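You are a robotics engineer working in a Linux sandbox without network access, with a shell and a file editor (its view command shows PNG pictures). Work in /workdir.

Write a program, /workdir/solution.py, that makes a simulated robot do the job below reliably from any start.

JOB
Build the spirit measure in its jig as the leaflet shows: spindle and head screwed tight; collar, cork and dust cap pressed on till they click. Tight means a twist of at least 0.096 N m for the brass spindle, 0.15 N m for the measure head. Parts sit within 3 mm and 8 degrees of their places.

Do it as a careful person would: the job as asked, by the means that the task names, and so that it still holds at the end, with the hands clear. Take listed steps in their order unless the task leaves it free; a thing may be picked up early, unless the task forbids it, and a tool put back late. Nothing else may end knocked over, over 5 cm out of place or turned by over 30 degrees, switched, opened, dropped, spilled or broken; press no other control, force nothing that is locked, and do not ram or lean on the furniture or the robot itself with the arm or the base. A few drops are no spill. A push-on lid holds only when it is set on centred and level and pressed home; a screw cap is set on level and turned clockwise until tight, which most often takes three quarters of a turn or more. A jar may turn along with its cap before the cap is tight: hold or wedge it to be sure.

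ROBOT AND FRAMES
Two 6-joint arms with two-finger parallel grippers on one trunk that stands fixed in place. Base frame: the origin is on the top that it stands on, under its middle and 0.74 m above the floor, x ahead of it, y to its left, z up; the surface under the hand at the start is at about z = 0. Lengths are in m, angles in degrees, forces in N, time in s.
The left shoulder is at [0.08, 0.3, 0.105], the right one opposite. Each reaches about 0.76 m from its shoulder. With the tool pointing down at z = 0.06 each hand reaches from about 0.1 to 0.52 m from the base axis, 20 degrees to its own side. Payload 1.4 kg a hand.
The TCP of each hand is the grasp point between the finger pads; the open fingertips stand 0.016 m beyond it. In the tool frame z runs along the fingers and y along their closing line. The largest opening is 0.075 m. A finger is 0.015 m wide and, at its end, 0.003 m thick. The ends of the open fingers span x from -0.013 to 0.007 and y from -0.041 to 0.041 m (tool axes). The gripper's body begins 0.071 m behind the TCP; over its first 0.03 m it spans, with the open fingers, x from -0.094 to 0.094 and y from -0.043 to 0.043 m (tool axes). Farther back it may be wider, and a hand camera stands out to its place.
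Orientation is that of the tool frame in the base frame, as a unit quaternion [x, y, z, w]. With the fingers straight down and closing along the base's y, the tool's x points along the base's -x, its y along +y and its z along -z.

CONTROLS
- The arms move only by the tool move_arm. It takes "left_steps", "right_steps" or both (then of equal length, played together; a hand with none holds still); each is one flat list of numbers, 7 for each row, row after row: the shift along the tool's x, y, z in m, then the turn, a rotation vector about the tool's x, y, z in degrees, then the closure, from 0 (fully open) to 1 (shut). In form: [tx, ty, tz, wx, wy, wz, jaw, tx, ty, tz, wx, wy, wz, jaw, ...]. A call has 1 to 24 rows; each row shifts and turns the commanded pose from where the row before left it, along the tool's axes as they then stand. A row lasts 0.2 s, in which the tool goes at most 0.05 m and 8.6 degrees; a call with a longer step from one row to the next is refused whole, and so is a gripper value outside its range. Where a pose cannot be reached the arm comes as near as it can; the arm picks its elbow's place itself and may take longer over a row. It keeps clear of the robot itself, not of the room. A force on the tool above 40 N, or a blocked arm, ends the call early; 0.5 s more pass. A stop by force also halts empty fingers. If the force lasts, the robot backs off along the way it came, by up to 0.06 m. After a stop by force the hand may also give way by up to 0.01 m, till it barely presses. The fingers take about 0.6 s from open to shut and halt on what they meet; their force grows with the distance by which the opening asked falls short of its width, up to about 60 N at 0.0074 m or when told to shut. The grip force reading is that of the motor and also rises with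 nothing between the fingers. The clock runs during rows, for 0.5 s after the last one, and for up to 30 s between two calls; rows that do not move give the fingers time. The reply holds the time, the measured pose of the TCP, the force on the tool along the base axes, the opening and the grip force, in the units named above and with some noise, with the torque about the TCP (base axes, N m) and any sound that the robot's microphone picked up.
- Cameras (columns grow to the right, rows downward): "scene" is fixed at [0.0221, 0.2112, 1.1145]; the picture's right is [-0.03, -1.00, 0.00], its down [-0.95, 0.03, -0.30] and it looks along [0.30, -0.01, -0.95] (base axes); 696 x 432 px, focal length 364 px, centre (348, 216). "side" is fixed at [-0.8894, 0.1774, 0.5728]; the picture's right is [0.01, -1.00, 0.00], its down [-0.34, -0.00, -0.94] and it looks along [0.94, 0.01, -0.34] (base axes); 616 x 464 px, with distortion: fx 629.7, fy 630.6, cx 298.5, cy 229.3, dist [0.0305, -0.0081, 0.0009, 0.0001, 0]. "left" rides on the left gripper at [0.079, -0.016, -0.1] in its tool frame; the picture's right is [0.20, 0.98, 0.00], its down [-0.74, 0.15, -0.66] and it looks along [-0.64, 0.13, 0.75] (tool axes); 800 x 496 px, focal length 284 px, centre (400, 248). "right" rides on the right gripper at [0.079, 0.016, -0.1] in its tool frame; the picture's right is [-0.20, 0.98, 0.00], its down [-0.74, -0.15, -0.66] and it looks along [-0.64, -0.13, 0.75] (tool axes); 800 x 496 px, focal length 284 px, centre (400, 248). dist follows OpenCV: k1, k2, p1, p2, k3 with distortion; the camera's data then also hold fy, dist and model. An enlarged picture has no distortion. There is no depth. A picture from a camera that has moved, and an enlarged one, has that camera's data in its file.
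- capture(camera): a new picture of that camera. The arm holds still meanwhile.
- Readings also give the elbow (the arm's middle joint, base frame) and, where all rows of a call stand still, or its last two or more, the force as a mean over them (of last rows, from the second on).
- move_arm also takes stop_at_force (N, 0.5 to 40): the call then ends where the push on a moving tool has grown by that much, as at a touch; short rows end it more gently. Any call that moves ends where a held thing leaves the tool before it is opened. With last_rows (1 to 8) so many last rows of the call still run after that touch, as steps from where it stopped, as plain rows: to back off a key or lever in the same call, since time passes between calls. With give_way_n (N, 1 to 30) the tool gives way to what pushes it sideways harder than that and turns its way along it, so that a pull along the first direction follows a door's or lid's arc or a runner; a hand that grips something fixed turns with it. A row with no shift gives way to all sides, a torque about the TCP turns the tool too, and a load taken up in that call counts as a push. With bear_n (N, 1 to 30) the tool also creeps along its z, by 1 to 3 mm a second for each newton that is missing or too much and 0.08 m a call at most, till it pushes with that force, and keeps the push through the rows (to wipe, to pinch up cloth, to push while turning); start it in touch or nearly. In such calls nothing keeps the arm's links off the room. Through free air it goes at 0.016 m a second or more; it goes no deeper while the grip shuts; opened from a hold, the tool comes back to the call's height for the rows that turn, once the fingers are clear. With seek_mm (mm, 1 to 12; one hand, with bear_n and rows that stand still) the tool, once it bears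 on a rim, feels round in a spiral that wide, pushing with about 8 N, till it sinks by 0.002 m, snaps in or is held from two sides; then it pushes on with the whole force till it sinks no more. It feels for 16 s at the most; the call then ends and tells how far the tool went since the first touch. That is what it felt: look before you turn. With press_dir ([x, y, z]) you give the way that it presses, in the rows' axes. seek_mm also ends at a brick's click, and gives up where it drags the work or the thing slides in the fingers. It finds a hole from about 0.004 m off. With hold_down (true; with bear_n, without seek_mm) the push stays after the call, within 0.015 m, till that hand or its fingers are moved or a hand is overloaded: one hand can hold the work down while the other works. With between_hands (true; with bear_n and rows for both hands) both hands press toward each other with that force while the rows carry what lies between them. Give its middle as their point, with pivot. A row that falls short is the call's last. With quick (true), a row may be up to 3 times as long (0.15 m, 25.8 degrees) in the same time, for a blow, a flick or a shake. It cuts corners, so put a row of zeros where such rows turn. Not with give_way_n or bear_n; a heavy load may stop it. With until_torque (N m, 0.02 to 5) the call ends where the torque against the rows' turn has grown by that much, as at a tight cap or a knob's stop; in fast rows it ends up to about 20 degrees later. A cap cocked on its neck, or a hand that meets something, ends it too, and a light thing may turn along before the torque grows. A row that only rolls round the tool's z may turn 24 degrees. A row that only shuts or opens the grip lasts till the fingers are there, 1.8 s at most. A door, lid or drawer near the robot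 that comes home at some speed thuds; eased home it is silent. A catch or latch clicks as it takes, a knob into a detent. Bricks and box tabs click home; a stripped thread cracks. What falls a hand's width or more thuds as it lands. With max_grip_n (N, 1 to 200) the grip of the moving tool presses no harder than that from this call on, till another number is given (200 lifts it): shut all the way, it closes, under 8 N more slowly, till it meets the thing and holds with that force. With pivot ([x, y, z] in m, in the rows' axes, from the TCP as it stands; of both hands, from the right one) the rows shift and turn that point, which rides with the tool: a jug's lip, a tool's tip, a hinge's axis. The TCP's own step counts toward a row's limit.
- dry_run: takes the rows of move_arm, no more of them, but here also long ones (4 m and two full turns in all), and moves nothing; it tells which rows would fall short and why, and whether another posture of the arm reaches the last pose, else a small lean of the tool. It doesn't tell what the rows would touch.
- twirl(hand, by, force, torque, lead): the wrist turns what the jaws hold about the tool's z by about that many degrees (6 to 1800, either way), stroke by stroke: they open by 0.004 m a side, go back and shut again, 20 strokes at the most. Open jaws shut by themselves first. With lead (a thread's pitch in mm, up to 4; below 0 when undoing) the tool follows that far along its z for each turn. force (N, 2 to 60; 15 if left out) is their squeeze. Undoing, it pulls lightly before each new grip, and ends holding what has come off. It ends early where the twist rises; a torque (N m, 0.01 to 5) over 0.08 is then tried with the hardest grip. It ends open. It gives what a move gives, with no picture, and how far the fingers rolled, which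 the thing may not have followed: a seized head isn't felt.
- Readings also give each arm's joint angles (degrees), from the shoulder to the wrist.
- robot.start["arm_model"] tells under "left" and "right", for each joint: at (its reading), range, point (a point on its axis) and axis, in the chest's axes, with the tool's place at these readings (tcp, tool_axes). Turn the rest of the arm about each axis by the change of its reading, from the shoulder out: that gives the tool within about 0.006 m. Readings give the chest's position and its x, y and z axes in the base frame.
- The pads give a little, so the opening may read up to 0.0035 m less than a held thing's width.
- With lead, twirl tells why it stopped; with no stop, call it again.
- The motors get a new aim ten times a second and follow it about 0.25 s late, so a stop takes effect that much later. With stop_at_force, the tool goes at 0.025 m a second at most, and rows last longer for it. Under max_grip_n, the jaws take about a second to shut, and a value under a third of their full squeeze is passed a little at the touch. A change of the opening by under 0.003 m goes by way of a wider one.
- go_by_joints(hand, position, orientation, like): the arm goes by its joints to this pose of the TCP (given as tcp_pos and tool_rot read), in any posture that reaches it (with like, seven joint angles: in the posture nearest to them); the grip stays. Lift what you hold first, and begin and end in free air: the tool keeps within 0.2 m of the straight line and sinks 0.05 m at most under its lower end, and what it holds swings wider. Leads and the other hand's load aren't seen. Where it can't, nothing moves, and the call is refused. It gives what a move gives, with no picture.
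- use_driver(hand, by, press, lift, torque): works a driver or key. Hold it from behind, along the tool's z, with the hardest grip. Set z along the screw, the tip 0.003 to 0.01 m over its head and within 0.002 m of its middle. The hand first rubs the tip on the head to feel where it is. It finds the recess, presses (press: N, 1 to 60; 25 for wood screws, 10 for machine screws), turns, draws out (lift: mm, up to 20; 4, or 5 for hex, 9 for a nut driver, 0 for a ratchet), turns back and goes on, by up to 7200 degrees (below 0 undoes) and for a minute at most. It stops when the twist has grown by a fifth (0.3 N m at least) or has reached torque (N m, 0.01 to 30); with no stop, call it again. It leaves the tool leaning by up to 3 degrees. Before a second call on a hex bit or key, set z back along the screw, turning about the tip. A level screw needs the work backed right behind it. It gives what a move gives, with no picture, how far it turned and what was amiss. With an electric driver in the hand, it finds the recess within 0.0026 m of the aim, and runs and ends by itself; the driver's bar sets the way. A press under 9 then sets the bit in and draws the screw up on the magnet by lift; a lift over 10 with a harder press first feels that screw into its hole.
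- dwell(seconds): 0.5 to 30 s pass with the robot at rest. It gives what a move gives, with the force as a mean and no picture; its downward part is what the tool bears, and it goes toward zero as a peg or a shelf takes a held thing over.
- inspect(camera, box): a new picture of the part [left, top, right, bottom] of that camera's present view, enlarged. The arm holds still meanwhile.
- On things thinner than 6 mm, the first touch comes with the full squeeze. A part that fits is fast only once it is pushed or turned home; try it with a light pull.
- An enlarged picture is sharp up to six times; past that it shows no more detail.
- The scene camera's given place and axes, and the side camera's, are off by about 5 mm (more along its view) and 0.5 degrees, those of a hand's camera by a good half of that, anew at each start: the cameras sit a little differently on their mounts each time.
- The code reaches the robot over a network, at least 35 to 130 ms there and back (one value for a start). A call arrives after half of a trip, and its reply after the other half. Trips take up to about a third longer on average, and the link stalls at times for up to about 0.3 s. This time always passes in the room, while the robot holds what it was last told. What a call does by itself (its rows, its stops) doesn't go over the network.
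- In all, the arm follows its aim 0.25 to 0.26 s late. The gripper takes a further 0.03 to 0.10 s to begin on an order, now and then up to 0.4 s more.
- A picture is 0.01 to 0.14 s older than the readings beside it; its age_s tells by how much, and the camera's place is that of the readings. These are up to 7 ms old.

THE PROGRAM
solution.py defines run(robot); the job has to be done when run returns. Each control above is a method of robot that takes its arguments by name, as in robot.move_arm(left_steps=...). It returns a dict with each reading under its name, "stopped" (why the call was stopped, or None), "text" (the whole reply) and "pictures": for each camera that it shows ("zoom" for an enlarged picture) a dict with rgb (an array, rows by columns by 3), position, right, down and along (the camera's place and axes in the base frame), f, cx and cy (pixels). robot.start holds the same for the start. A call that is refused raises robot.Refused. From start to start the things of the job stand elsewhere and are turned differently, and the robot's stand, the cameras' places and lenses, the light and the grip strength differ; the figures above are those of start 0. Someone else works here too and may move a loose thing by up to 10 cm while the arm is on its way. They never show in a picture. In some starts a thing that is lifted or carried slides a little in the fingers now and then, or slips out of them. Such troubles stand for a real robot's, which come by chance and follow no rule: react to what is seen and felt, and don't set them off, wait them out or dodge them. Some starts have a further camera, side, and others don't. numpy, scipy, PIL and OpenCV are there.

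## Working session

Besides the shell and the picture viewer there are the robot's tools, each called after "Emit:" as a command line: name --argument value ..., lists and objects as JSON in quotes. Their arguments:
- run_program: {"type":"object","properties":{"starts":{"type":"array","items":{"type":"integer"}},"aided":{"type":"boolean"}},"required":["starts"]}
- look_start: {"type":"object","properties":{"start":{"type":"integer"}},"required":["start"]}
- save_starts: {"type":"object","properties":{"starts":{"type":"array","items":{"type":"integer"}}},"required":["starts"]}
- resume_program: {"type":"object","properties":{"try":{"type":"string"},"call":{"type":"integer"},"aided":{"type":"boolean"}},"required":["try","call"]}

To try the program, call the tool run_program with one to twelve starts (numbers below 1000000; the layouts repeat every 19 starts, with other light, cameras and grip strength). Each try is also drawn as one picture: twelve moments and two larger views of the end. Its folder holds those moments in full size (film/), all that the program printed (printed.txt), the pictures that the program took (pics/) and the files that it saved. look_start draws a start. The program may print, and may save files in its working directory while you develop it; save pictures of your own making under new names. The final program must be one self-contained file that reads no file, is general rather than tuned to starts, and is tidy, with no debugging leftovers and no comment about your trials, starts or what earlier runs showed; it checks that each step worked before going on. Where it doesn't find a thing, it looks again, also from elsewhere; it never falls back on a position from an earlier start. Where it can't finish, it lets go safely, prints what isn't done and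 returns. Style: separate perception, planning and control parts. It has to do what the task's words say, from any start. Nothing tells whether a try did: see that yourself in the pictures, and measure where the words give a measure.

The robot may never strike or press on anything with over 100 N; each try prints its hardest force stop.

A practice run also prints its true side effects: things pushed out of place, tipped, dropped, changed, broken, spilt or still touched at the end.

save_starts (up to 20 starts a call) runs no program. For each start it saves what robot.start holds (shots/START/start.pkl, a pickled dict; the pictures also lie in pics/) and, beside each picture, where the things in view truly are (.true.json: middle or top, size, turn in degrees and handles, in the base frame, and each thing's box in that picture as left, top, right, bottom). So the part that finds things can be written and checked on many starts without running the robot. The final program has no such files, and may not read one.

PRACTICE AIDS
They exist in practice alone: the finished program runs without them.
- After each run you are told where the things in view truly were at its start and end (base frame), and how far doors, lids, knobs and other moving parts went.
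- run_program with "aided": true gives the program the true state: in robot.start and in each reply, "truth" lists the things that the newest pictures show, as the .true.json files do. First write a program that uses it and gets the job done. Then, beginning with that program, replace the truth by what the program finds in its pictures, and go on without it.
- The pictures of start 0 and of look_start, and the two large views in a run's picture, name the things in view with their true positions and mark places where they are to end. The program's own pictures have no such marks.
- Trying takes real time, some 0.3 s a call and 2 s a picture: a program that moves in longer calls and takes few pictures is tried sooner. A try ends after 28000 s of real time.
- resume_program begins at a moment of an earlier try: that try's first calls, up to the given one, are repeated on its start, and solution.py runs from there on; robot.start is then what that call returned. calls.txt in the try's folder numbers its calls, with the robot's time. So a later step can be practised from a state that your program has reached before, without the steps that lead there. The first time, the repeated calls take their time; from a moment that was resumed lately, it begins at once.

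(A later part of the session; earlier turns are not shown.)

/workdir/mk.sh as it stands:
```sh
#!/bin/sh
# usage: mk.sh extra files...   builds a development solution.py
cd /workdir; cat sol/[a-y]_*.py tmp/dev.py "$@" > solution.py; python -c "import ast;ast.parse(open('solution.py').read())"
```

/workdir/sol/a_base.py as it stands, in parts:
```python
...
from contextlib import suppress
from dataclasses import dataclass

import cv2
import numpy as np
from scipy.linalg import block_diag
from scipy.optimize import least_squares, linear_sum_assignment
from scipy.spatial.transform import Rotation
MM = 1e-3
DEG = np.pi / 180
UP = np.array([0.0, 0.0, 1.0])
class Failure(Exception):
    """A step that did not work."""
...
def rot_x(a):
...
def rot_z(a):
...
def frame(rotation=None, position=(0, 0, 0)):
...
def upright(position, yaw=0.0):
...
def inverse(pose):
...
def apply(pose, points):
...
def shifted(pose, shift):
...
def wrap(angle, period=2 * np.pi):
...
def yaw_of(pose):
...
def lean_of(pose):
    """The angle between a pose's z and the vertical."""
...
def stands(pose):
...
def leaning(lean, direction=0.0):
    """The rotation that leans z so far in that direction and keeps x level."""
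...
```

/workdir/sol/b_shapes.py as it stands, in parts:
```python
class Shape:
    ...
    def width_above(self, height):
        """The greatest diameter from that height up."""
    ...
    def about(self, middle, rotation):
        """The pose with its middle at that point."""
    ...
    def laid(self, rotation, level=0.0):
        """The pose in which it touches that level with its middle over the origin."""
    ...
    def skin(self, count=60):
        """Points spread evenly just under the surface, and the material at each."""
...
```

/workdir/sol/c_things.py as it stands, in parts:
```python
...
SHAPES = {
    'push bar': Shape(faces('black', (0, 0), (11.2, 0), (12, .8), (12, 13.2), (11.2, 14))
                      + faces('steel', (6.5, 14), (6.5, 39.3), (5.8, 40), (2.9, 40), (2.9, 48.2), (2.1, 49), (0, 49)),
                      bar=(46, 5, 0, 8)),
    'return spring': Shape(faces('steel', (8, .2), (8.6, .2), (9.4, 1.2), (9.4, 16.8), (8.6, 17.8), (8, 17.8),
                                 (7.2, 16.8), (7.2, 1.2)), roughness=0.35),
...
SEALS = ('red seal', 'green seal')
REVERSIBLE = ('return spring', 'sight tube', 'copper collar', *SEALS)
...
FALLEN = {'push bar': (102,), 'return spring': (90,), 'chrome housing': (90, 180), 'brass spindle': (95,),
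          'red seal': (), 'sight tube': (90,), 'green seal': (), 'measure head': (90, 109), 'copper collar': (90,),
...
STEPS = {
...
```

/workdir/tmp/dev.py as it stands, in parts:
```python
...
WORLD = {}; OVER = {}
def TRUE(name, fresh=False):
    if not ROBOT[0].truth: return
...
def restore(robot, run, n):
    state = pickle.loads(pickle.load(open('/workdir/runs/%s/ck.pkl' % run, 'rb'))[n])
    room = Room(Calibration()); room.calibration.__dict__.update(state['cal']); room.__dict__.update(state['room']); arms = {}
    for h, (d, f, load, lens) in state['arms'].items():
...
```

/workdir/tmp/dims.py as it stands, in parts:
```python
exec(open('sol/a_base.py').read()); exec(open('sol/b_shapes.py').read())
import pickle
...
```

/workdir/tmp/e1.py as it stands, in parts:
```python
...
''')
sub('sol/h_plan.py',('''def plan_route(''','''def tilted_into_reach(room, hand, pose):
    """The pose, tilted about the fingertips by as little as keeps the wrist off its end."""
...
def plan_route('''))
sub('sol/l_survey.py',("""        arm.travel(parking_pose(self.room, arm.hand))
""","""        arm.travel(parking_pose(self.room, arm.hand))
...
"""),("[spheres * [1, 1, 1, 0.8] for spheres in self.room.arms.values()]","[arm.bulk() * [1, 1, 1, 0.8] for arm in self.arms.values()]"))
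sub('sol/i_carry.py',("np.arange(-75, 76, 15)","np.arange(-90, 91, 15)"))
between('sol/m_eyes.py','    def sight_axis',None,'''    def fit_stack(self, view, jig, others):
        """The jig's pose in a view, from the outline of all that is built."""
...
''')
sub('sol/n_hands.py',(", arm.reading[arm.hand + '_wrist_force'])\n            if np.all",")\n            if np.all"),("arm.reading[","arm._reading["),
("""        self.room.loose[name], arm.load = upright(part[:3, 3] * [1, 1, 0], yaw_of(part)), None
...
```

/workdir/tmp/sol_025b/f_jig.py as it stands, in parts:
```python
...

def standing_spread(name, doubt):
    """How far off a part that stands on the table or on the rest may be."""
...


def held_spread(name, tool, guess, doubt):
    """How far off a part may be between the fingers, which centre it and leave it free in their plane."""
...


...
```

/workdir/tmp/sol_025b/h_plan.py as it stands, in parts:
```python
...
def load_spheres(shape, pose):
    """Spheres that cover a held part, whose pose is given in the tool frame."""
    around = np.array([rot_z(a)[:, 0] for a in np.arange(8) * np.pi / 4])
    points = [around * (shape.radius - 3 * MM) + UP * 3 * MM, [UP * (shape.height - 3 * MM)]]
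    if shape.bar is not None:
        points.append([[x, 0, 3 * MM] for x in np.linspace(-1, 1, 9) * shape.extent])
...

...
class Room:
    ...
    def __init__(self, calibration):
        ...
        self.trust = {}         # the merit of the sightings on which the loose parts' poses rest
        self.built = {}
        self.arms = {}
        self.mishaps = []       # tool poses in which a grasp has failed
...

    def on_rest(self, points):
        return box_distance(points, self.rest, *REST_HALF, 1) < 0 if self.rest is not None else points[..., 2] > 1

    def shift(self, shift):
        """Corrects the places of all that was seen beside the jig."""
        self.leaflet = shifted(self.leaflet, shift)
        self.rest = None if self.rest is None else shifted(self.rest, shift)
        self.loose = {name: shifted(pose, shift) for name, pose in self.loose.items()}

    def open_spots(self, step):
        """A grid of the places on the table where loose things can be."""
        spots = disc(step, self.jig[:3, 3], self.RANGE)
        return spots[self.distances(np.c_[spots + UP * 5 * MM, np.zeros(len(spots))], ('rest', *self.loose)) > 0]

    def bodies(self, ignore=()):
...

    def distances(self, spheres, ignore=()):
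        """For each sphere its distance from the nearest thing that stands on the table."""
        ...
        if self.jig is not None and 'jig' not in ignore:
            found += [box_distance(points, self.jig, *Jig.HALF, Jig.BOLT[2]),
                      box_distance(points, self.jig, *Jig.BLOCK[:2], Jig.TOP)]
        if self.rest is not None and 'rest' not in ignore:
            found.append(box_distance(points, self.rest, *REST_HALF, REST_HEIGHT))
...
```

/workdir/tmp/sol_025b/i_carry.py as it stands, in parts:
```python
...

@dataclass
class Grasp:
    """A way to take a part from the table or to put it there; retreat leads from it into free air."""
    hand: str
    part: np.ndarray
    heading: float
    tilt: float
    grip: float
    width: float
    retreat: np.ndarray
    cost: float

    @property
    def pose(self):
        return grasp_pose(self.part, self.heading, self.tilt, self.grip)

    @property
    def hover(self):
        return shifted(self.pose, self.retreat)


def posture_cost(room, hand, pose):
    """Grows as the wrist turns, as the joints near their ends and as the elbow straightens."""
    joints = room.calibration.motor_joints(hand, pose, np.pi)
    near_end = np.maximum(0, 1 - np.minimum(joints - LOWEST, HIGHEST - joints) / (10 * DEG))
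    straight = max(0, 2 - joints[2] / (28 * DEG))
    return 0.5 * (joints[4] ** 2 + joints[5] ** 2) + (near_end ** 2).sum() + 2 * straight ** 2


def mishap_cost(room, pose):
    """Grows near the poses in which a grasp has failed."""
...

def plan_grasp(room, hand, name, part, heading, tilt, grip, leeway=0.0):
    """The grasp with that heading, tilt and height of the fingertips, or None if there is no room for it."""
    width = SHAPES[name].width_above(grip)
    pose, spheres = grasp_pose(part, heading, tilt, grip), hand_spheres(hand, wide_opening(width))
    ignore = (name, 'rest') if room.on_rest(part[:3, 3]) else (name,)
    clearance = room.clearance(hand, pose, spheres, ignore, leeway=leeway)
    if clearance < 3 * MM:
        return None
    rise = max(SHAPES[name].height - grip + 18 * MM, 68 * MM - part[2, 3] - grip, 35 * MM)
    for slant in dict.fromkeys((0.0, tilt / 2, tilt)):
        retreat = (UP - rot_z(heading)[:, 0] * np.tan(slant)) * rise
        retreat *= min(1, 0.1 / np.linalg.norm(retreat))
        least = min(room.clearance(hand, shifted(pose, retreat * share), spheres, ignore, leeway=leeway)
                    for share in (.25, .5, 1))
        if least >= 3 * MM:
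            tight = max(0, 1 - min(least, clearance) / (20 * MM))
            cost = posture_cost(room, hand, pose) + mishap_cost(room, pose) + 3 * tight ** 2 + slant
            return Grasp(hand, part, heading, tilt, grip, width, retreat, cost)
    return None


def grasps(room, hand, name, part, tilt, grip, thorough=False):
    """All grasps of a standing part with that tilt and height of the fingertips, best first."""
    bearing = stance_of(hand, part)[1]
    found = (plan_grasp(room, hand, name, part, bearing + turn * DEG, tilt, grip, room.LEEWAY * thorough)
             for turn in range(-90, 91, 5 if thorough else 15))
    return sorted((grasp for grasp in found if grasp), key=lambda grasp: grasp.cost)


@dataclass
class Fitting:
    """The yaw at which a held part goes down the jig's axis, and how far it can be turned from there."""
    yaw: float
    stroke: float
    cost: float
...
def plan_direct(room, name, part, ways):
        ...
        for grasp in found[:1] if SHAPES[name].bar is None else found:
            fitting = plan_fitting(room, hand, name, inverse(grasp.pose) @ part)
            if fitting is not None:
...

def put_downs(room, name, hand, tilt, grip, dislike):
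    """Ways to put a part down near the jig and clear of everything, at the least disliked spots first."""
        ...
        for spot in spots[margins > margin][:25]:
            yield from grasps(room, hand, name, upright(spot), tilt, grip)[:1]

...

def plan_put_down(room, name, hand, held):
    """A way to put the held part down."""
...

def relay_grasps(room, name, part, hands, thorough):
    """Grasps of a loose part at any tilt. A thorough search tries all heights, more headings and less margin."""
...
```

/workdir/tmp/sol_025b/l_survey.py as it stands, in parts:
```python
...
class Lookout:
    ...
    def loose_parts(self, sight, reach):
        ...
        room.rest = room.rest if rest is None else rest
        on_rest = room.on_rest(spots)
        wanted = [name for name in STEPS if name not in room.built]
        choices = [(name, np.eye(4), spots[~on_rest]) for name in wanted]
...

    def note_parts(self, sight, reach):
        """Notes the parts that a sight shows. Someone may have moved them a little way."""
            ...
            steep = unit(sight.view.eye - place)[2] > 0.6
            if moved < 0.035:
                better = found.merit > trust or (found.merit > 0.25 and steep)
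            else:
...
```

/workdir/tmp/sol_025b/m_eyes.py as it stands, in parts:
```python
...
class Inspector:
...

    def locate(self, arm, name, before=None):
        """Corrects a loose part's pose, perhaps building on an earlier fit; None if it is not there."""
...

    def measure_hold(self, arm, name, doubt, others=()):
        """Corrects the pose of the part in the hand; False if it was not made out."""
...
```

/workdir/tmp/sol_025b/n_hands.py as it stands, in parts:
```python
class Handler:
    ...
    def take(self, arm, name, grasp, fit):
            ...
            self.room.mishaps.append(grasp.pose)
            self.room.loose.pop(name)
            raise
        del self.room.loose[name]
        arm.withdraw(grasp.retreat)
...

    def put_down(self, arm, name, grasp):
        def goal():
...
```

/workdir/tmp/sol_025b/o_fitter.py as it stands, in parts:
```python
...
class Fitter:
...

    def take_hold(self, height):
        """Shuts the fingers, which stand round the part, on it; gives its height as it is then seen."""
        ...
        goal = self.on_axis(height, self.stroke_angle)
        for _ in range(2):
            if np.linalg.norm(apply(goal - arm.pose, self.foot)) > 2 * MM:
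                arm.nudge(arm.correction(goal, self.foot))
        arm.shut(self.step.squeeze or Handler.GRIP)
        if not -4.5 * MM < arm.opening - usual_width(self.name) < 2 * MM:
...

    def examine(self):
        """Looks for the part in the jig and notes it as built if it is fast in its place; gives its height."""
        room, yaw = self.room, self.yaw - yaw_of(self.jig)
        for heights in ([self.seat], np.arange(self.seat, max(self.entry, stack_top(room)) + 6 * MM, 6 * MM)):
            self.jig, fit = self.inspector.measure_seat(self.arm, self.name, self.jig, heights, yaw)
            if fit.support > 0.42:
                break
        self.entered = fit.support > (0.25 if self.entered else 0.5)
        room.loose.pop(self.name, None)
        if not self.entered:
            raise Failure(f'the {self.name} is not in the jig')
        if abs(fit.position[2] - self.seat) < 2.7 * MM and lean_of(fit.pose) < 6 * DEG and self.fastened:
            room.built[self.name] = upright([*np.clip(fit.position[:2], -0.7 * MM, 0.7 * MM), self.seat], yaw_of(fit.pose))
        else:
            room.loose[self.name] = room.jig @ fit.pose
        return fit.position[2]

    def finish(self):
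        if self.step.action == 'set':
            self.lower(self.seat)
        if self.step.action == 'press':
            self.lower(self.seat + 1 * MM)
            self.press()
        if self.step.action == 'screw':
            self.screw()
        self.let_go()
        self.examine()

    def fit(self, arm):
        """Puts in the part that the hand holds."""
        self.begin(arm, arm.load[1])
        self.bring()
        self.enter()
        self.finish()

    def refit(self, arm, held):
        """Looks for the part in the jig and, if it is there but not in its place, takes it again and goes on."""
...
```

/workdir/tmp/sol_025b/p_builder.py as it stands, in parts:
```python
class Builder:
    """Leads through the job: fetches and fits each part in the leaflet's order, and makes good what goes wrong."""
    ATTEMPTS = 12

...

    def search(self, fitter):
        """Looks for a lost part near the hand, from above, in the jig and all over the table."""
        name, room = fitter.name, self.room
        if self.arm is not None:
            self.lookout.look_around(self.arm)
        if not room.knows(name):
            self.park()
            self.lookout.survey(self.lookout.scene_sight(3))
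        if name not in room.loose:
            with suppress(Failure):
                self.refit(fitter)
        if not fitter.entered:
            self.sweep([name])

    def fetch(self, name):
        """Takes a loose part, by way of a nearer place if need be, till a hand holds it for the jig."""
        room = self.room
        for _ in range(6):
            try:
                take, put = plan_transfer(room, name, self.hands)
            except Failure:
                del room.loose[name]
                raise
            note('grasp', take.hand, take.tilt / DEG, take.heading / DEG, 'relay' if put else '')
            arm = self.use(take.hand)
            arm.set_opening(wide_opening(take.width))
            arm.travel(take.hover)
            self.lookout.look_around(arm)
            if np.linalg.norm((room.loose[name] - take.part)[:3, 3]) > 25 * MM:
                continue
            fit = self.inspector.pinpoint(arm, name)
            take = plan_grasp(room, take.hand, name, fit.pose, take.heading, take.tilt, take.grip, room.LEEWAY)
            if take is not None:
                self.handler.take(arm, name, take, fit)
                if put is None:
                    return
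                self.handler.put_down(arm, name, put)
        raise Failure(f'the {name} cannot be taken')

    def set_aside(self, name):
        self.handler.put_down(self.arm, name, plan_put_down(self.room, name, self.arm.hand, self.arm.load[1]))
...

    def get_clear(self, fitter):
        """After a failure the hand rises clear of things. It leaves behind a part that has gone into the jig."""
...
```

View /workdir/tmp/a.png

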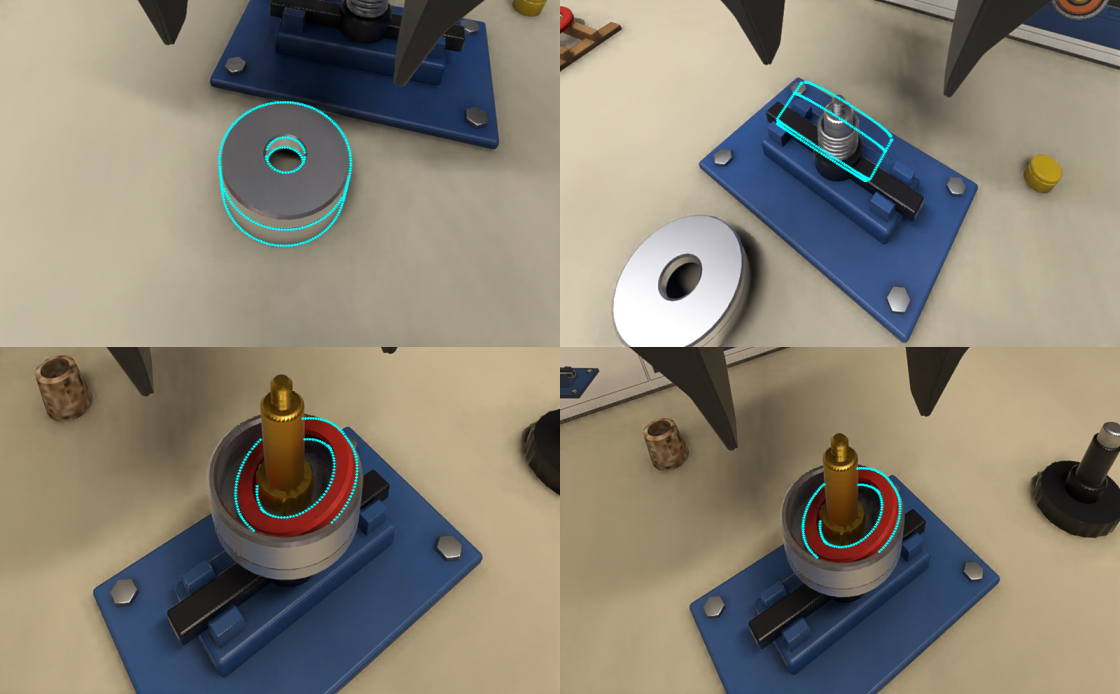

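```bash
cd /workdir; cat > tmp/edit.py <<'EOF'
exec(open('/workdir/tmp/sub.py').read())
# ---- room
sub('sol/h_plan.py', '''    points = [around * (shape.radius - 3 * MM) + UP * 3 * MM, [UP * (shape.height - 3 * MM)]]
''', '''    points = [AROUND[::3] * (shape.width_above(z) / 2 - 3 * MM) + UP * z for z in (3 * MM, shape.height - 3 * MM)]
''')
sub('sol/h_plan.py', '''    around = np.array([rot_z(a)[:, 0] for a in np.arange(8) * np.pi / 4])
''', '')
sub('sol/h_plan.py', '''        self.built = {}
''', '''        self.astray = set()     # the parts that may have fallen over
        self.built = {}
''')
sub('sol/h_plan.py', '''        return box_distance(points, self.rest, *REST_HALF, 1) < 0 if self.rest is not None else points[..., 2] > 1
''', '''        return box_distance(points, self.rest, *REST_HALF, 1) < 0 if self.rest is not None else points[..., 2] > 1

    def on_plate(self, points):
        return box_distance(points, self.jig, *Jig.HALF, 1) < 0

    def under(self, point):
        """The names of the flat things that are under a point."""
        return ('rest',) * int(self.on_rest(point)) + ('plate',) * int(self.on_plate(point))
''')
sub('sol/h_plan.py', '''        return spots[self.distances(np.c_[spots + UP * 5 * MM, np.zeros(len(spots))], ('rest', *self.loose)) > 0]
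''', '''        spheres = np.c_[spots + UP * 5 * MM, np.zeros(len(spots))]
        return spots[self.distances(spheres, ('rest', 'plate', *self.loose)) > 0]
''')
sub('sol/h_plan.py', '''            found += [box_distance(points, self.jig, *Jig.HALF, Jig.BOLT[2]),
                      box_distance(points, self.jig, *Jig.BLOCK[:2], Jig.TOP)]
''', '''            x, y, z = abs(apply(inverse(self.jig), points)).T
            found += [outside(np.hypot(x - Jig.BOLT[0], y - Jig.BOLT[1]) - Jig.BOLT_RADIUS, z - Jig.BOLT[2]),
                      outside(x - Jig.BLOCK[0], y - Jig.BLOCK[1], z - Jig.TOP)]
            if 'plate' not in ignore:
                found.append(outside(x - Jig.HALF[0], y - Jig.HALF[1], z - Jig.THICKNESS - 1 * MM))
''')

# ---- grasps
between('sol/i_carry.py', '@dataclass\nclass Grasp:', 'def posture_cost', '''@dataclass
class Grasp:
    """A way to take a part from the table or to put it there; retreat leads from it into free air.

    grip is the height of the fingertips over the point that lies so far along the part's axis.
    """
    hand: str
    part: np.ndarray
    heading: float
    tilt: float
    grip: float
    along: float
    width: float
    retreat: np.ndarray = None
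    cost: float = 0.0

    @property
    def pose(self):
        return grasp_pose(self.part @ frame(None, UP * self.along), self.heading, self.tilt, self.grip)

    @property
    def hover(self):
        return shifted(self.pose, self.retreat)

    @property
    def held(self):
        return inverse(self.pose) @ self.part


''')
between('sol/i_carry.py', 'def plan_grasp(', 'def grasps(', '''def plan_grasp(room, hand, name, part, heading, tilt, grip, leeway=0.0):
    """The grasp with that heading, tilt and height of the fingertips, or None if there is no room for it.

    A part that does not stand is taken near its middle, with the fingers closing square to its axis.
    """
    shape, along = SHAPES[name], 0.0
    if not stands(part):
        along = 0.55 * shape.height
        grip = max(grip, 1.5 * MM - apply(part, UP * along)[2])
        if np.sin(lean_of(part)) > 0.14:
            heading += wrap(np.arctan2(part[1, 2], part[0, 2]) - heading, np.pi)
    grasp = Grasp(hand, part, heading, tilt, grip, along, shape.width_above(along + grip))
    pose, spheres = grasp.pose, hand_spheres(hand, wide_opening(grasp.width))
    ignore = (name, *room.under(shape.middle(part)))
    clearance = room.clearance(hand, pose, spheres, ignore, leeway=leeway)
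    if clearance < 3 * MM or room.distances(moved_spheres(pose, hand_spheres(hand, grasp.width)), ignore).min() < 0:
        return None
    rise = max(shape.height - along - grip + 18 * MM, 68 * MM - apply(pose, UP * FINGERTIP)[2], 35 * MM)
    on_stack = np.linalg.norm((part - room.jig)[:2, 3]) < shape.radius
    if on_stack:
        rise = max(rise, stack_top(room) + 12 * MM - shape.lowest(part))
    for slant in [0.0] if on_stack else dict.fromkeys((0.0, tilt / 2, tilt)):
        retreat = (UP - rot_z(heading)[:, 0] * np.tan(slant)) * rise
        grasp.retreat = retreat * min(1, 0.1 / np.linalg.norm(retreat))
        least = min(room.clearance(hand, shifted(pose, grasp.retreat * share), spheres, ignore, leeway=leeway)
                    for share in (.25, .5, 1))
        if least >= 3 * MM:
            tight = max(0, 1 - min(least, clearance) / (20 * MM))
            grasp.cost = posture_cost(room, hand, pose) + mishap_cost(room, pose) + 3 * tight ** 2 + abs(slant)
            return grasp
    return None


''')
sub('sol/i_carry.py', "plan_fitting(room, hand, name, inverse(grasp.pose) @ part)", "plan_fitting(room, hand, name, grasp.held)")
sub('sol/i_carry.py', "def put_downs(room, name, hand, tilt, grip, dislike):", "def put_downs(room, name, hand, tilt, grip, dislike, each=1):")
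sub('sol/i_carry.py', "            yield from grasps(room, hand, name, upright(spot), tilt, grip)[:1]", "            yield from grasps(room, hand, name, upright(spot), tilt, grip)[:each]")
between('sol/i_carry.py', 'def plan_put_down(', 'def relay_grasps(', '''def lowest_grip(tilt):
    """The least height of the fingertips at which the tilted hand and its camera clear the table."""
    spheres = moved_spheres(grasp_pose(np.eye(4), 0, tilt, 0), hand_spheres('left', 0))
    return (spheres[:, 3] - spheres[:, 2])[spheres[:, 3] > 7 * MM].max() + 2 * MM


def tip_height(tool):
    """The height of the fingertips' lowest corner."""
    return apply(tool, [(Fingers.EDGE - x, 0, FINGERTIP) for x in (0, Fingers.WIDTH[0])])[:, 2].min()


def release_pose(name, held, heading, tilt, spot=(0, 0, 0)):
    """The tool's pose in which the held part, or else the fingertips, come down on the table over the spot."""
    shape, tool = SHAPES[name], tool_pose(np.zeros(3), heading, tilt)
    lowest = min(shape.lowest(tool @ held), tip_height(tool) - 0.5 * MM)
    return shifted(tool, spot - np.r_[shape.middle(tool @ held)[:2], lowest])


def releases(name, held):
    """(rank, tilt, height of the fingertips) with which a held part can be let go, best first.

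    Below rank 10 it then stands, perhaps after rocking; from there on it lies on its side.
    """
    level = heading_and_tilt(inverse(held))[1]
    for first, aim in ((0, level), (10, level - np.sign(level) * np.pi / 2)):
        for rank, short in enumerate(np.array([0, 5, 10, 15]) * DEG, first):
            tilt = aim - np.clip(aim, -short, short)
            grip = tip_height(release_pose(name, held, 0.0, tilt))
            if abs(tilt) < 75 * DEG and grip > lowest_grip(tilt) and (first == 0 or FALLEN[name]):
                yield rank, tilt, grip


def righting_grasps(room, name, part, hand):
    """The grasps of a part that has fallen, each with the rank of the best way to let it go again."""
    shape = SHAPES[name]
    if np.sin(lean_of(part)) > 0.14:
        headings = np.arctan2(part[1, 2], part[0, 2]) + np.array([0, np.pi])
    else:
        headings = stance_of(hand, part)[1] + np.arange(-90, 91, 30) * DEG
    ends = [part]
    if name in REVERSIBLE and lean_of(part) > 60 * DEG:
        ends.append(shape.about(shape.middle(part), part[:3, :3] @ rot_x(np.pi)))
    for end, heading, tilt, grip in product(ends, headings, np.arange(-44, 61, 4) * DEG, (-5 * MM, -2 * MM)):
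        grasp = plan_grasp(room, hand, name, end, heading, tilt, grip)
        if grasp is not None:
            for rank, _, _ in islice(releases(name, grasp.held), 1):
                yield rank, grasp


def plan_righting(room, name, hands):
    """The grasp of a fallen part that best leads to its standing again."""
    def cost(option):
        rank, grasp = option
        return grasp.cost + 0.6 * rank + 100 * (grasp.grip + 5 * MM) + heading_and_tilt(inverse(grasp.held))[1] ** 2

    options = [option for hand in hands for option in righting_grasps(room, name, room.loose[name], hand)]
    if not options:
        raise Failure(f'no hand can take the {name} as it lies')
    return min(options, key=cost)[1]


def plan_put_down(room, name, hand, held):
    """A way to put the held part down: upright, or else on its side so that it can be stood up next."""
    for rank, tilt, grip in releases(name, held):
        ways = put_downs(room, name, hand, tilt, grip, lambda spots: abs(reach_to(hand, spots) - 0.3), 13)
        for put in islice(ways, 26):
            part = release_pose(name, held, put.heading, tilt, put.part[:3, 3]) @ held
            if rank < 10 or any(rank < 3 for rank, _ in righting_grasps(room, name, part, hand)):
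                return put
    raise Failure(f'there is no place to put the {name} down')


def grip_heights(name, part, tilt):
    """The heights at which the fingertips hold a standing part well while the hand clears the table."""
    shape, lowest = SHAPES[name], max(STEPS[name].grip * MM, lowest_grip(tilt) - part[2, 3])
    return [grip for grip in np.arange(lowest, shape.height - 3.6 * MM, 4 * MM)
            if shape.width_above(grip + 3.3 * MM) > shape.width_above(grip) - 4 * MM]


''')
sub('sol/a_base.py', "from dataclasses import dataclass\n", "from dataclasses import dataclass\nfrom itertools import islice, product\n")
sub('sol/a_base.py', "import least_squares, linear_sum_assignment", "import linear_sum_assignment")
open('sol/i_carry.py', 'a').write('''

def plan_inspection(room, name, hands):
    """A hand and a pose from which its camera has a good look at a loose part."""
    shape, part, options = SHAPES[name], room.loose[name], []
    points, others = apply(part, shape.skin()[0]), room.bodies_near(shape.middle(part), (name,))
    for hand in hands:
        for pose in viewing_poses(room, hand, shape.middle(part), (.11, .15, .2)):
            eye = apply(pose, [.079, 0, -.1])
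            cost = 6 * (1 - unhidden(points, eye, others).mean()) + 12 * np.linalg.norm(eye - shape.middle(part))
            options.append((cost + posture_cost(room, hand, pose) + mishap_cost(room, pose), hand, pose))
    if not options:
        raise Failure(f'no hand gets a good look at the {name}')
    return min(options, key=lambda option: option[0])[1:]
''')
sub('sol/h_plan.py', '''    def distances(self, spheres, ignore=()):''', '''    def bodies_near(self, point, ignore=()):
        """The parts and the jig, as far as they can hide what is at the point."""
        bodies = [(Jig(), self.jig), *self.bodies(ignore)]
        return [(shape, pose) for shape, pose in bodies if np.linalg.norm(pose[:2, 3] - point[:2]) < 0.15]

    def distances(self, spheres, ignore=()):''')

# ---- survey
between('sol/l_survey.py', "        on_rest = room.on_rest(spots)\n", "    def note_parts", '''        on_rest, on_plate = room.on_rest(spots), room.on_plate(spots)
        table, choices = spots[~on_rest & ~on_plate], []
        for name in [name for name in STEPS if name not in room.built]:
            choices.append((name, np.eye(4), table))
            if name in SEALS or name in room.astray:
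                choices.append((name, frame(None, UP * REST_HEIGHT), spots[on_rest]))
            if name in room.astray:
                choices.append((name, frame(None, UP * Jig.THICKNESS), spots[on_plate]))
                choices += [(name, SHAPES[name].laid(leaning(lean * DEG), 1 * MM), spots) for lean in FALLEN[name]]
        found = find_parts(sight, choices, room.mistaken)
        SEEN(sight, found, room)
        return found

''')
sub('sol/l_survey.py', '''            if moved < 0.035:
                better =''', '''            if name in room.loose and name not in room.astray and not stands(room.loose[name]):
                better = False
            elif moved < 0.035:
                better =''')

# ---- close looks
between('sol/m_eyes.py', "    def locate(self", "    def measure_hold", '''    def identify(self, arm, name, middles, search):
        """The pose of a part that lies in any way with its middle near one of the points, or None."""
        shape = SHAPES[name]
        view = arm.look(middles, np.hypot(shape.extent, shape.height / 2) + search + 10 * MM)
        others = [arm.fingers, *self.room.bodies_near(middles[0], (name,))]
        return find_attitude(Sight(view, covered(view, finger_pieces(arm))), name, middles, others, search)

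    def locate(self, arm, name, before=None):
        """Corrects a loose part's pose, perhaps building on an earlier fit; None if it is not there."""
        guess, doubt = self.room.loose[name], 25 * MM if before is None else 3 * MM
        spread = loose_spread(name, guess, doubt)
        if before is not None:
            spread = before.covariance + np.diag(np.square([.8 * MM, .8 * MM, .5 * MM, .3 * DEG, .3 * DEG, .3 * DEG]))
        view = arm.look(part_corners(name, guess), doubt)
        fit = fit_part(view, name, guess, spread, [arm.fingers, *self.room.bodies((name,))], doubt)
        note('locate', name, fit.support, (fit.position - guess[:3, 3]) * 1000, 'z', fit.position[2] * 1000, view=view, bodies=[(SHAPES[name], fit.pose)], others=[arm.fingers])
        if fit.support < 0.3:
            return before if fit.support > 0.1 else None
        self.room.loose[name] = fit.pose
        return fit

    def pinpoint(self, arm, name):
        """Makes sure of the loose part over which the hand hovers, with a wide and a close view."""
        fit = self.locate(arm, name)
        if fit is None:
            self.room.astray.add(name)
            raise Failure(f'the {name} is not as it was seen')
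        fit.covariance += np.diag(np.square([1 * MM, 1 * MM, 1 * MM, 0, 0, 0]))
        return self.locate(arm, name, fit) or fit

''')
between('sol/f_jig.py', "def standing_spread", "def held_spread", '''def loose_spread(name, guess, doubt):
    """How far off a loose part may be."""
    lean = (0.6 if stands(guess) else 4) * DEG
    turn = (0.1 if SHAPES[name].bar is None else 6) * DEG
    return spread_in(np.eye(4), guess, [doubt, doubt, 2.5 * MM, 0, 0, 0]) + np.diag([0, 0, 0, lean, lean, turn]) ** 2


''')

# ---- hands
sub('sol/n_hands.py', '''            self.room.loose.pop(name)
            raise
''', '''            self.room.astray.add(name)
            raise
''')
between('sol/n_hands.py', "    def put_down(", None, '''    def put_down(self, arm, name, put):
        def goal():
            return release_pose(name, arm.load[1], put.heading, put.tilt, put.part[:3, 3])

        shape = SHAPES[name]
        arm.travel(shifted(goal(), put.retreat))
        self.inspector.check_hold(arm, name, arm.look(part_corners(name, arm.pose @ arm.load[1])))
        arm.slide(shifted(goal(), UP * 5 * MM))
        middle = shape.middle(arm.load[1])
        for _ in range(5):
            before = apply(arm.pose, middle)[2]
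            arm.dip(middle, 4 * MM)
            note('lower', shape.lowest(arm.pose @ arm.load[1]) * 1000, tip_height(arm.pose) * 1000, 'lean', lean_of(arm.pose @ arm.load[1]) / DEG)
            if before - apply(arm.pose, middle)[2] < 1.5 * MM:
                break
        part = arm.pose @ arm.load[1]
        if stands(part):
            self.room.loose[name] = upright(part[:3, 3] * [1, 1, 0], yaw_of(part))
        else:
            self.room.loose[name] = part
            self.room.astray.add(name)
        arm.open_to(wide_opening(arm.opening))
        arm.withdraw(put.retreat)
''')

# ---- fitter
between('sol/o_fitter.py', "    def examine(self):", "    def finish(self):", '''    def examine(self):
        """Looks for the part in the jig and notes it as built if it is fast in its place, else as loose."""
        room, name, yaw = self.room, self.name, self.yaw - yaw_of(self.jig)
        top = max(self.entry, stack_top(room))
        for heights in ([self.seat], np.arange(self.seat, top + 6 * MM, 6 * MM)):
            self.jig, fit = self.inspector.measure_seat(self.arm, name, self.jig, heights, yaw)
            if fit.support > 0.42:
                break
        self.entered = fit.support > (0.25 if self.entered else 0.5)
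        seated = self.entered and abs(fit.position[2] - self.seat) < 2.7 * MM and stands(fit.pose)
        room.loose.pop(name, None)
        if seated and self.fastened:
            room.built[name] = upright([*np.clip(fit.position[:2], -0.7 * MM, 0.7 * MM), self.seat], yaw_of(fit.pose))
            return
        if not seated and fit.support < 0.6:
            self.check_askew(np.arange(self.entry - 3 * MM, top + 10 * MM, 14 * MM))
        if not self.entered:
            raise Failure(f'the {name} is not in the jig')
        room.loose[name] = room.jig @ fit.pose

    def check_askew(self, heights):
        """Fails if the part lies askew on the stack, with its foot at about one of the heights."""
        middles = apply(self.jig, np.outer(heights + SHAPES[self.name].height / 2, UP))
        pose = self.inspector.identify(self.arm, self.name, middles, 14 * MM)
        if pose is None:
            return
        pose = inverse(self.jig) @ pose
        if not stands(pose) or np.linalg.norm(pose[:2, 3]) > 3 * MM:
            self.entered, self.room.loose[self.name] = False, self.room.jig @ pose
            self.room.astray.discard(self.name)
            raise Failure(f'the {self.name} lies askew on the stack')

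''')
between('sol/o_fitter.py', "    def refit(self, arm, held):", None, '''    def hover(self, turn):
        """Takes the open hand over the stack; gives the pose that it aims at."""
        above = self.on_axis(self.over_stack(self.entry), turn)
        self.arm.travel(tilted_into_reach(self.room, self.arm.hand, above))
        return above

    @property
    def on_rim(self):
        """Whether the part is a ring that has caught on the rim of the bore into which it should drop."""
        if self.step.action != 'let in' or self.name not in self.room.loose:
            return False
        x, y, z = apply(inverse(self.room.jig), self.room.loose[self.name][:3, 3])
        return np.hypot(x, y) < 12 * MM and self.seat < z < self.entry + 6 * MM

    def push_in(self):
        """Closes the fingers on the ring's high side till it drops in."""
        arm, ring = self.arm, self.room.loose[self.name]
        x, y, _ = (ring - self.room.jig)[:3, 3] - ring[:3, 2] * SHAPES[self.name].radius
        turn = heading_and_tilt(self.on_axis(0.0))[0] - np.arctan2(y, x) - np.pi / 2
        turn = self.straightest + wrap(turn - self.straightest, np.pi)
        goal = self.on_axis(self.entry + 1 * MM, turn)
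        arm.set_opening(FULL_OPENING)
        arm.glide(self.hover(turn), goal)
        self.move_onto(goal, 0.8 * MM)
        arm.open_to(usual_width(self.name) - 5 * MM)
        self.entered = True

    def refit(self, arm, held):
        """Looks for the part in the jig and, if it is there but not in its place, takes it again and goes on."""
        room, name = self.room, self.name
        self.begin(arm, held)
        arm.set_opening(wide_opening(usual_width(name)))
        if self.on_rim:
            self.push_in()
            self.let_go()
        above = self.hover(self.straightest)
        self.examine()
        if name in room.built or self.step.action == 'let in':
            return
        height = room.loose[name][2, 3]
        arm.glide(above, self.on_axis(height, self.straightest))
        height = self.take_hold(height)
        del room.loose[name]
        self.thread.take_up(height - self.seat)
        if height > self.entry - 1 * MM and not self.thread.turned:
            self.entered = False
            arm.dip(self.foot, min(height - self.entry - 4.5 * MM, 0))
            self.enter()
        self.finish()
''')
sub('sol/o_fitter.py', '''        for _ in range(2):
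            if np.linalg.norm(apply(goal - arm.pose, self.foot)) > 2 * MM:
                arm.nudge(arm.correction(goal, self.foot))
        arm.shut(''', '''        self.move_onto(goal, 2 * MM)
        arm.shut(''')
sub('sol/o_fitter.py', '''    def take_hold(self, height):''', '''    def move_onto(self, goal, tolerance):
        for _ in range(3):
            if np.linalg.norm(apply(goal - self.arm.pose, self.foot)) > tolerance:
                self.arm.nudge(self.arm.correction(goal, self.foot))

    def take_hold(self, height):''')

# ---- builder
between('sol/p_builder.py', "    def search(self, fitter):", "    def get_clear", '''    def search(self, fitter):
        """Looks for a lost part near the hand, from above, in the jig and all over the table."""
        name, room = fitter.name, self.room
        room.astray.add(name)
        if self.arm is not None:
            self.lookout.look_around(self.arm)
        if not room.knows(name):
            self.park()
            self.lookout.survey(self.lookout.scene_sight(3))
        if not room.knows(name):
            with suppress(Failure):
                self.refit(fitter)
        if name not in room.built:
            self.sweep([name])

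    def identify(self, name):
        """Has a close look at how a part lies."""
        room, middle = self.room, SHAPES[name].middle(self.room.loose[name])
        try:
            hand, pose = plan_inspection(room, name, self.hands)
            self.use(hand).set_opening(FULL_OPENING)
            self.arm.travel(pose)
            part = self.inspector.identify(self.arm, name, [middle], 20 * MM)
        finally:
            del room.loose[name]
        if part is None:
            room.mistaken.append((name, middle))
            raise Failure(f'the {name} is not where it was seen')
        room.loose[name] = upright(part[:3, 3], yaw_of(part)) if stands(part) else part
        room.trust[name] = 0.5
        room.astray.discard(name)

    def pick(self, name, take):
        """Takes a loose part; False if a closer look calls for another grasp."""
        room, arm = self.room, self.use(take.hand)
        note('grasp', take.hand, take.tilt / DEG, take.heading / DEG, 'grip', take.grip * 1000)
        arm.set_opening(wide_opening(take.width))
        room.loose[name] = room.loose[name] if stands(take.part) else take.part
        arm.travel(take.hover)
        self.lookout.look_around(arm)
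        if np.linalg.norm((room.loose[name] - take.part)[:3, 3]) > 25 * MM:
            return False
        fit = self.inspector.pinpoint(arm, name)
        take = plan_grasp(room, take.hand, name, fit.pose, take.heading, take.tilt, take.grip, room.LEEWAY)
        if take is not None:
            self.handler.take(arm, name, take, fit)
        return take is not None

    def fetch(self, name):
        """Takes a standing part, by way of a nearer place if need be; True once a hand holds it for the jig."""
        for _ in range(6):
            take, put = self.planned(plan_transfer, name)
            if self.pick(name, take):
                if put is None:
                    return True
                self.handler.put_down(self.arm, name, put)
            if name in self.room.astray:
                return False
        raise Failure(f'the {name} cannot be taken')

    def stand_up(self, name):
        """Takes a fallen part and puts it down upright, or a quarter turn nearer to that."""
        for _ in range(3):
            if self.pick(name, self.planned(plan_righting, name)):
                self.room.astray.add(name)
                self.set_aside(name)
                return
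        raise Failure(f'the {name} cannot be taken')

    def planned(self, planner, name):
        """A plan for a loose part. If there is none, the part is sought anew."""
        try:
            return planner(self.room, name, self.hands)
        except Failure:
            del self.room.loose[name]
            raise

    def set_aside(self, name):
        self.handler.put_down(self.arm, name, plan_put_down(self.room, name, self.arm.hand, self.arm.load[1]))

    def advance(self, fitter):
        """Goes on with a part from wherever it is."""
        name, room = fitter.name, self.room
        if fitter.entered:
            self.refit(fitter)
        elif self.arm is not None and self.arm.load is not None:
            if fitter.failures % 2 == 0 or name in room.astray:
                self.set_aside(name)
            else:
                fitter.fit(self.arm)
        elif name not in room.loose:
            self.search(fitter)
        elif fitter.on_rim:
            self.refit(fitter)
        elif name in room.astray:
            self.identify(name)
        elif not stands(room.loose[name]):
            self.stand_up(name)
        elif self.fetch(name):
            fitter.fit(self.arm)

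''')
sub('sol/p_builder.py', "ATTEMPTS = 12", "ATTEMPTS = 24")
sub('tmp/dev.py', "room.__dict__.update(state['room']); arms = {}", "room.__dict__.update(state['room']); arms = {}")
EOF
python tmp/edit.py; ./mk.sh tmp/run_d.py; cat tmp/fake2.py | head -60; cat tmp/inject.py | head -30; python tmp/fake2.py 3 | tail -5
```

```text
# stand-in robot with stubbed vision, for catching programming errors in planning and control
exec(open('solution.py').read())
import sys,os
N=int(sys.argv[1]); LAY=pickle.load(open('/workdir/tmp/layouts.pkl','rb'))[N%19]
class Fake:
    class Refused(Exception): pass
    def __init__(s,n):
        s.start=pickle.load(open(f'/workdir/shots/{n}/start.pkl','rb')); s.start['truth']=list(LAY.values()); s.r=dict(s.start); s.p={h:read_pose(h,s.r) for h in SIDES}
        s.m={h:inverse(s.p[h])@camera_pose(s.r['pictures'][h]) for h in SIDES}; s.r['stopped']=None
    def upd(s,h):
        q=np.degrees(joints_for(h,s.p[h])); g=SIDES[h]
        s.r.update({h+'_tcp_pos':s.p[h][:3,3],h+'_tool_rot':Rotation.from_matrix(s.p[h][:3,:3]).as_quat(),h+'_joint angles':[-g*q[0],q[1],0,q[2],q[3],90-g*q[4],-g*q[5]]})
    def move_arm(s,**k):
        for h in SIDES:
            rows=np.reshape(k.get(h+'_steps',[]),(-1,7)); assert len(rows)<=24
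            for r in rows:
                assert np.linalg.norm(r[:3])<=.05 and np.linalg.norm(r[3:6])<=8.6
                s.p[h]=s.p[h]@twist(np.r_[r[:3],np.radians(r[3:6])]); s.r[h+'_gripper_width']=.075*(1-r[6]) or CUR[1]; s.r['time_s']+=.2
            if len(rows): s.upd(h)
        s.r['time_s']+=.6; s.r['text']=''; return dict(s.r)
    def go_by_joints(s,hand,position,orientation,like):
        s.p[hand]=frame(Rotation.from_quat(orientation).as_matrix(),position); s.upd(hand); s.r['time_s']+=.8; s.r['text']=''; return dict(s.r)
    def capture(s,camera):
        p=dict(s.start['pictures'][camera])
        if camera in SIDES: C=s.p[camera]@s.m[camera]; p.update(position=C[:3,3],right=C[:3,0],down=C[:3,1],along=C[:3,2])
        return dict(pictures={camera:p},text='')
    def inspect(s,camera,box):
        p=s.capture(camera)['pictures'][camera]; H,W=p['rgb'].shape[:2]; k=W/(box[2]-box[0])
        p.update(rgb=cv2.resize(p['rgb'][box[1]:box[3],box[0]:box[2]],(W,H)),f=p['f']*k,cx=(p['cx']-box[0])*k,cy=(p['cy']-box[1])*k)
        return dict(pictures={'zoom':p},text='')
CUR=[None,0]
_take=Handler.take
def take(self,arm,name,grasp,fit): CUR[:]=name,grasp.width; return _take(self,arm,name,grasp,fit)
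Handler.take=take
def fit_outline(view,shape,guess,spread,*a,**k): return Fit(guess, spread.copy() if np.ndim(spread)==2 else np.diag(np.square(spread)), .9, 100)
def fit_jig(view,guess,others,doubt): return Fit(guess,np.eye(6)*1e-6,.9,100)
_note=note
def note(*w,**k):
    _note(*w)
    if 'view' in k: LOG.append({})
_roam=Route.roam
def roam(self,m):
    t=time.time(); w=_roam(self,m); print('roam',m,w and len(w),'%.1f s'%(time.time()-t),CUR); return w
Route.roam=roam
_screw=Fitter.screw; FIT=[None]
def screw(self): FIT[0]=self; return _screw(self)
Fitter.screw=screw
_turn=Arm.turn
def turn(self,*a,**k):
    _turn(self,*a,**k); f=FIT[0]; return max(0,f.thread.turned-f.step.turns*2*np.pi)*1.2
Arm.turn=turn
_sink=Fitter.sink
def sink(self): _sink(self); return True
Fitter.sink=sink
class Seen:
    def __init__(s,p): s.pose,s.merit=p,1
def truth_pose(t): return upright(np.array(t['centre']) - UP * SHAPES[t['name']].height / 2, t['yaw'] * DEG)
def loose_parts(self,sight,reach):
    room=self.room; t=LAY['seal rest']; room.rest=upright(np.array(t['centre']) * [1, 1, 0], t['yaw'] * DEG)
    return {n:Seen(truth_pose(LAY[n])) for n in STEPS if n not in room.loose and n not in room.built}
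RND=np.random.default_rng(N)
_mv=Fake.move_arm
def mv(s,**k):
    r=_mv(s,**k); u=RND.random()
    if u<.012: r['stopped']='force'
    elif u<.024:
        for h in SIDES:
            if h+'_steps' in k and k[h+'_steps'][-1]==1: r[h+'_gripper_width']=0.001
    return r
Fake.move_arm=mv
_lp=Lookout.loose_parts
Lookout.loose_parts=lambda self,s,r: {n:v for n,v in _lp(self,s,r).items() if RND.random()<.6}
  261 FAILURE brass spindle the brass spindle is not where it was seen
  264 FAILURE brass spindle the brass spindle is not where it was seen
  267 FAILURE brass spindle the brass spindle is not where it was seen
  271 FAILURE brass spindle the brass spindle is not where it was seen 11.967287302017212 [281.79999999999546]
done 3 3
```

```bash
cd /workdir; cat > tmp/edit.py <<'EOF'
exec(open('/workdir/tmp/sub.py').read())
sub('sol/h_plan.py', '''    def on_rest(self, points):''', '''    def make_sure(self, name, pose):
        """Notes the pose of a loose part that has been seen close up."""
        self.loose[name], self.trust[name] = pose, 0.5
        self.astray.discard(name)

    def on_rest(self, points):''')
sub('sol/p_builder.py', '''        room.loose[name] = upright(part[:3, 3], yaw_of(part)) if stands(part) else part
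        room.trust[name] = 0.5
        room.astray.discard(name)
''', '''        room.make_sure(name, upright(part[:3, 3], yaw_of(part)) if stands(part) else part)
''')
sub('sol/p_builder.py', '''        if name not in room.built:
            self.sweep([name])''', '''        if name not in room.built and name not in room.loose:
            self.sweep([name])''')
sub('sol/o_fitter.py', '''        self.entered = fit.support > (0.25 if self.entered else 0.5)
''', '''        if self.entered or fit.support > 0.5:
            room.loose.pop(name, None)
        self.entered = fit.support > (0.25 if self.entered else 0.5)
''')
sub('sol/o_fitter.py', '''        room.loose.pop(name, None)
        if seated and''', '''        if seated and''')
sub('sol/o_fitter.py', '''        room.loose[name] = room.jig @ fit.pose
''', '''        room.make_sure(name, room.jig @ fit.pose)
''')
sub('sol/o_fitter.py', '''            self.entered, self.room.loose[self.name] = False, self.room.jig @ pose
            self.room.astray.discard(self.name)
''', '''            self.entered = False
            self.room.make_sure(self.name, self.room.jig @ pose)
''')
EOF
python tmp/edit.py; sed -n 1,45p tmp/stress.py
```

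```text
exec(open('/workdir/tmp/lib.py').read())
LAY=pickle.load(open('/workdir/tmp/layouts.pkl','rb')); F=pickle.load(open('/workdir/tmp/fixtures.pkl','rb'))
def make(seed,permute=True):
    rng=np.random.default_rng(seed); k=seed%19; L=LAY[k]; j,l=F[k]
    room=Room(Calibration()); off=np.r_[rng.normal(0,.008,2),0]
    room.calibration.set_rough_jig(shifted(j,off)); room.leaflet=shifted(l,off)
    for h in SIDES: room.calibration.values[h][:6]=rng.normal(0,[1.5,.7,.7,1.7,1.7,2])*DEG
    t=L['seal rest']; room.rest=upright(np.array(t['centre'])*[1,1,0]+off,t['yaw']*DEG)
    names=[n for n in STEPS if n not in SEALS and n!='push bar']; order=rng.permutation(names) if permute else names
    where=dict(zip(names,order))
    for n in STEPS:
        t=L[where.get(n,n)]; room.loose[n]=upright(np.array(t['centre'])*[1,1,0]+off+np.r_[rng.normal(0,.003,2),REST_HEIGHT*(n in SEALS)],t['yaw']*DEG)
    for h in SIDES:
        room.arms[h]=np.array([[9,9,9,0.]])
    for h in SIDES:
        p=parking_pose(room,h); tool=moved_spheres(p,hand_spheres(h,.075))
        room.arms[h]=np.vstack([tool[tool[:,3]>7*MM],link_spheres(Chain(h,room.calibration.motor_joints(h,p,9)))])
    return room
if __name__=='__main__' and len(sys.argv)>2:
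  for seed in range(int(sys.argv[1]),int(sys.argv[2])):
    room=make(seed,len(sys.argv)<4); t0=time.time(); words=[]
    for name in STEPS:
        try:
            take,put=plan_transfer(room,name,list(SIDES))
            if put and (take.tilt<0 or take.tilt>50*DEG): words.append('%s r%.0f'%(name.split()[1],take.tilt/DEG))
            if not put and take.tilt>25*DEG: words.append('%s d%.0f'%(name.split()[1],take.tilt/DEG))
        except Failure: words.append('FAIL %s %s'%(name,room.loose[name][:2,3].round(3)))
        del room.loose[name]; room.built[name]=upright(UP*STEPS[name].seat*MM)
    if words: print(seed,seed%19,'%.0fs'%(time.time()-t0),words,flush=True)
```

```bash
cd /workdir; cat > tmp/run_r.py <<'EOF'

def run(robot):
    robot = Spy(robot)
    try:
        run, n, names = min(CASES, key=lambda c: abs(c[3] - robot.start['time_s']))[:3]
        builder = restore_builder(robot, run, n); builder.room.__dict__.setdefault('astray', set())
        for name in names:
            note('=====', name); builder.build(name); TRUE(name, True)
        builder.leave()
    except Exception:
        import traceback; note(traceback.format_exc())
    finally:
        save()
CASES = [('025_start93', 191, ['chrome housing'], 288), ('025_start83', 327, ['red seal'], 530)]
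EOF
sed -i "s/^def TRUE(name, fresh=False):/def TRUE(name, fresh=False):/" tmp/dev.py; sed -i "s/^        arm.withdraw(put.retreat)/        arm.withdraw(put.retreat); TRUE(name, True)/" sol/n_hands.py; ./mk.sh tmp/run_r.py; tail -3 runs/025_start93/calls.txt | cut -c1-100; sed -n 189,193p runs/025_start93/calls.txt | cut -c1-100
```

```text
619 993.5 s move_arm
620 996.3 s move_arm
621 997.0 s go_by_joints
189 287.1 s move_arm
190 287.9 s go_by_joints
191 287.9 s capture
192 289.1 s move_arm
193 289.2 s capture
```

Emit:
resume_program --try "025_start93" --call 191 --aided true

```text
start 93: the program ran to its end; ended at 442 s after 77 calls; force stops 0; side effects: none; picture: runs/026_start93/film.png
truly, at the start (base frame, m): push bar middle [0.504, 0.253, 0.025], turned 5.0 degrees; return spring middle [0.537, 0.595, 0.009], turned 19.0 degrees; chrome housing middle [0.705, 0.394, 0.011], turned -172.0 degrees; red seal middle [0.54, 0.363, 0.015], turned -122.0 degrees; sight tube middle [0.161, 0.055, 0.017], turned -173.0 degrees; green seal middle [0.58, 0.426, 0.015], turned -122.0 degrees; brass spindle middle [0.425, 0.38, 0.027], turned -93.0 degrees; measure head middle [0.241, -0.026, 0.031], turned -57.0 degrees; copper collar middle [0.238, 0.231, 0.006], turned 10.0 degrees; tapered cork middle [0.415, -0.13, 0.014], turned 18.0 degrees; dust cap middle [0.382, 0.056, 0.007], turned 31.0 degrees; leaflet middle [0.632, 0.048, 0.133], turned -123.0 degrees; seal rest middle [0.56, 0.394, 0.006], turned -122.0 degrees
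truly, at the end (base frame, m): push bar middle [0.399, 0.166, 0.045], turned 45.0 degrees; return spring middle [0.399, 0.166, 0.043], turned -36.0 degrees; chrome housing middle [0.399, 0.166, 0.063], turned -102.0 degrees; red seal middle [0.54, 0.363, 0.015], turned -122.0 degrees; sight tube middle [0.161, 0.055, 0.017], turned -173.0 degrees; green seal middle [0.58, 0.426, 0.015], turned -122.0 degrees; brass spindle middle [0.425, 0.38, 0.027], turned -93.0 degrees; measure head middle [0.241, -0.026, 0.031], turned -57.0 degrees; copper collar middle [0.238, 0.231, 0.006], turned 10.0 degrees; tapered cork middle [0.415, -0.13, 0.014], turned 18.0 degrees; dust cap middle [0.382, 0.056, 0.007], turned 31.0 degrees
```

Emit:
resume_program --try "025_start83" --call 327 --aided true

```text
start 83: the program ran to its end; ended at 593 s after 35 calls; force stops 0; side effects: none; picture: runs/027_start83/film.png
truly, at the start (base frame, m): push bar middle [0.394, -0.005, 0.025], turned -74.0 degrees; return spring middle [0.251, -0.292, 0.009], turned 91.0 degrees; chrome housing middle [0.155, 0.009, 0.011], turned -24.0 degrees; red seal middle [0.255, 0.054, 0.015], turned -38.0 degrees; sight tube middle [0.464, -0.562, 0.017], turned -146.0 degrees; green seal middle [0.197, 0.099, 0.015], turned -38.0 degrees; brass spindle middle [0.256, -0.2, 0.027], turned -169.0 degrees; measure head middle [0.47, -0.287, 0.031], turned 164.0 degrees; copper collar middle [0.255, -0.377, 0.006], turned -26.0 degrees; tapered cork middle [0.471, -0.039, 0.014], turned 0.0 degrees; dust cap middle [0.63, -0.406, 0.007], turned -85.0 degrees; seal rest middle [0.226, 0.077, 0.006], turned -38.0 degrees; leaflet middle [0.553, 0.125, 0.133], turned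 -51.0 degrees
truly, at the end (base frame, m): push bar middle [0.399, -0.166, 0.045], turned -46.0 degrees; return spring middle [0.399, -0.165, 0.043], turned 125.0 degrees; chrome housing middle [0.399, -0.165, 0.063], turned -77.0 degrees; red seal middle [0.4, -0.166, 0.062], turned -76.0 degrees; sight tube middle [0.464, -0.562, 0.017], turned -146.0 degrees; green seal middle [0.196, 0.1, 0.015], turned -38.0 degrees; brass spindle middle [0.399, -0.166, 0.087], turned -85.0 degrees; measure head middle [0.47, -0.287, 0.031], turned 164.0 degrees; copper collar middle [0.255, -0.377, 0.006], turned -26.0 degrees; tapered cork middle [0.471, -0.039, 0.014], turned 0.0 degrees; dust cap middle [0.63, -0.406, 0.007], turned -85.0 degrees; seal rest middle [0.225, 0.077, 0.006], turned -38.0 degrees
```

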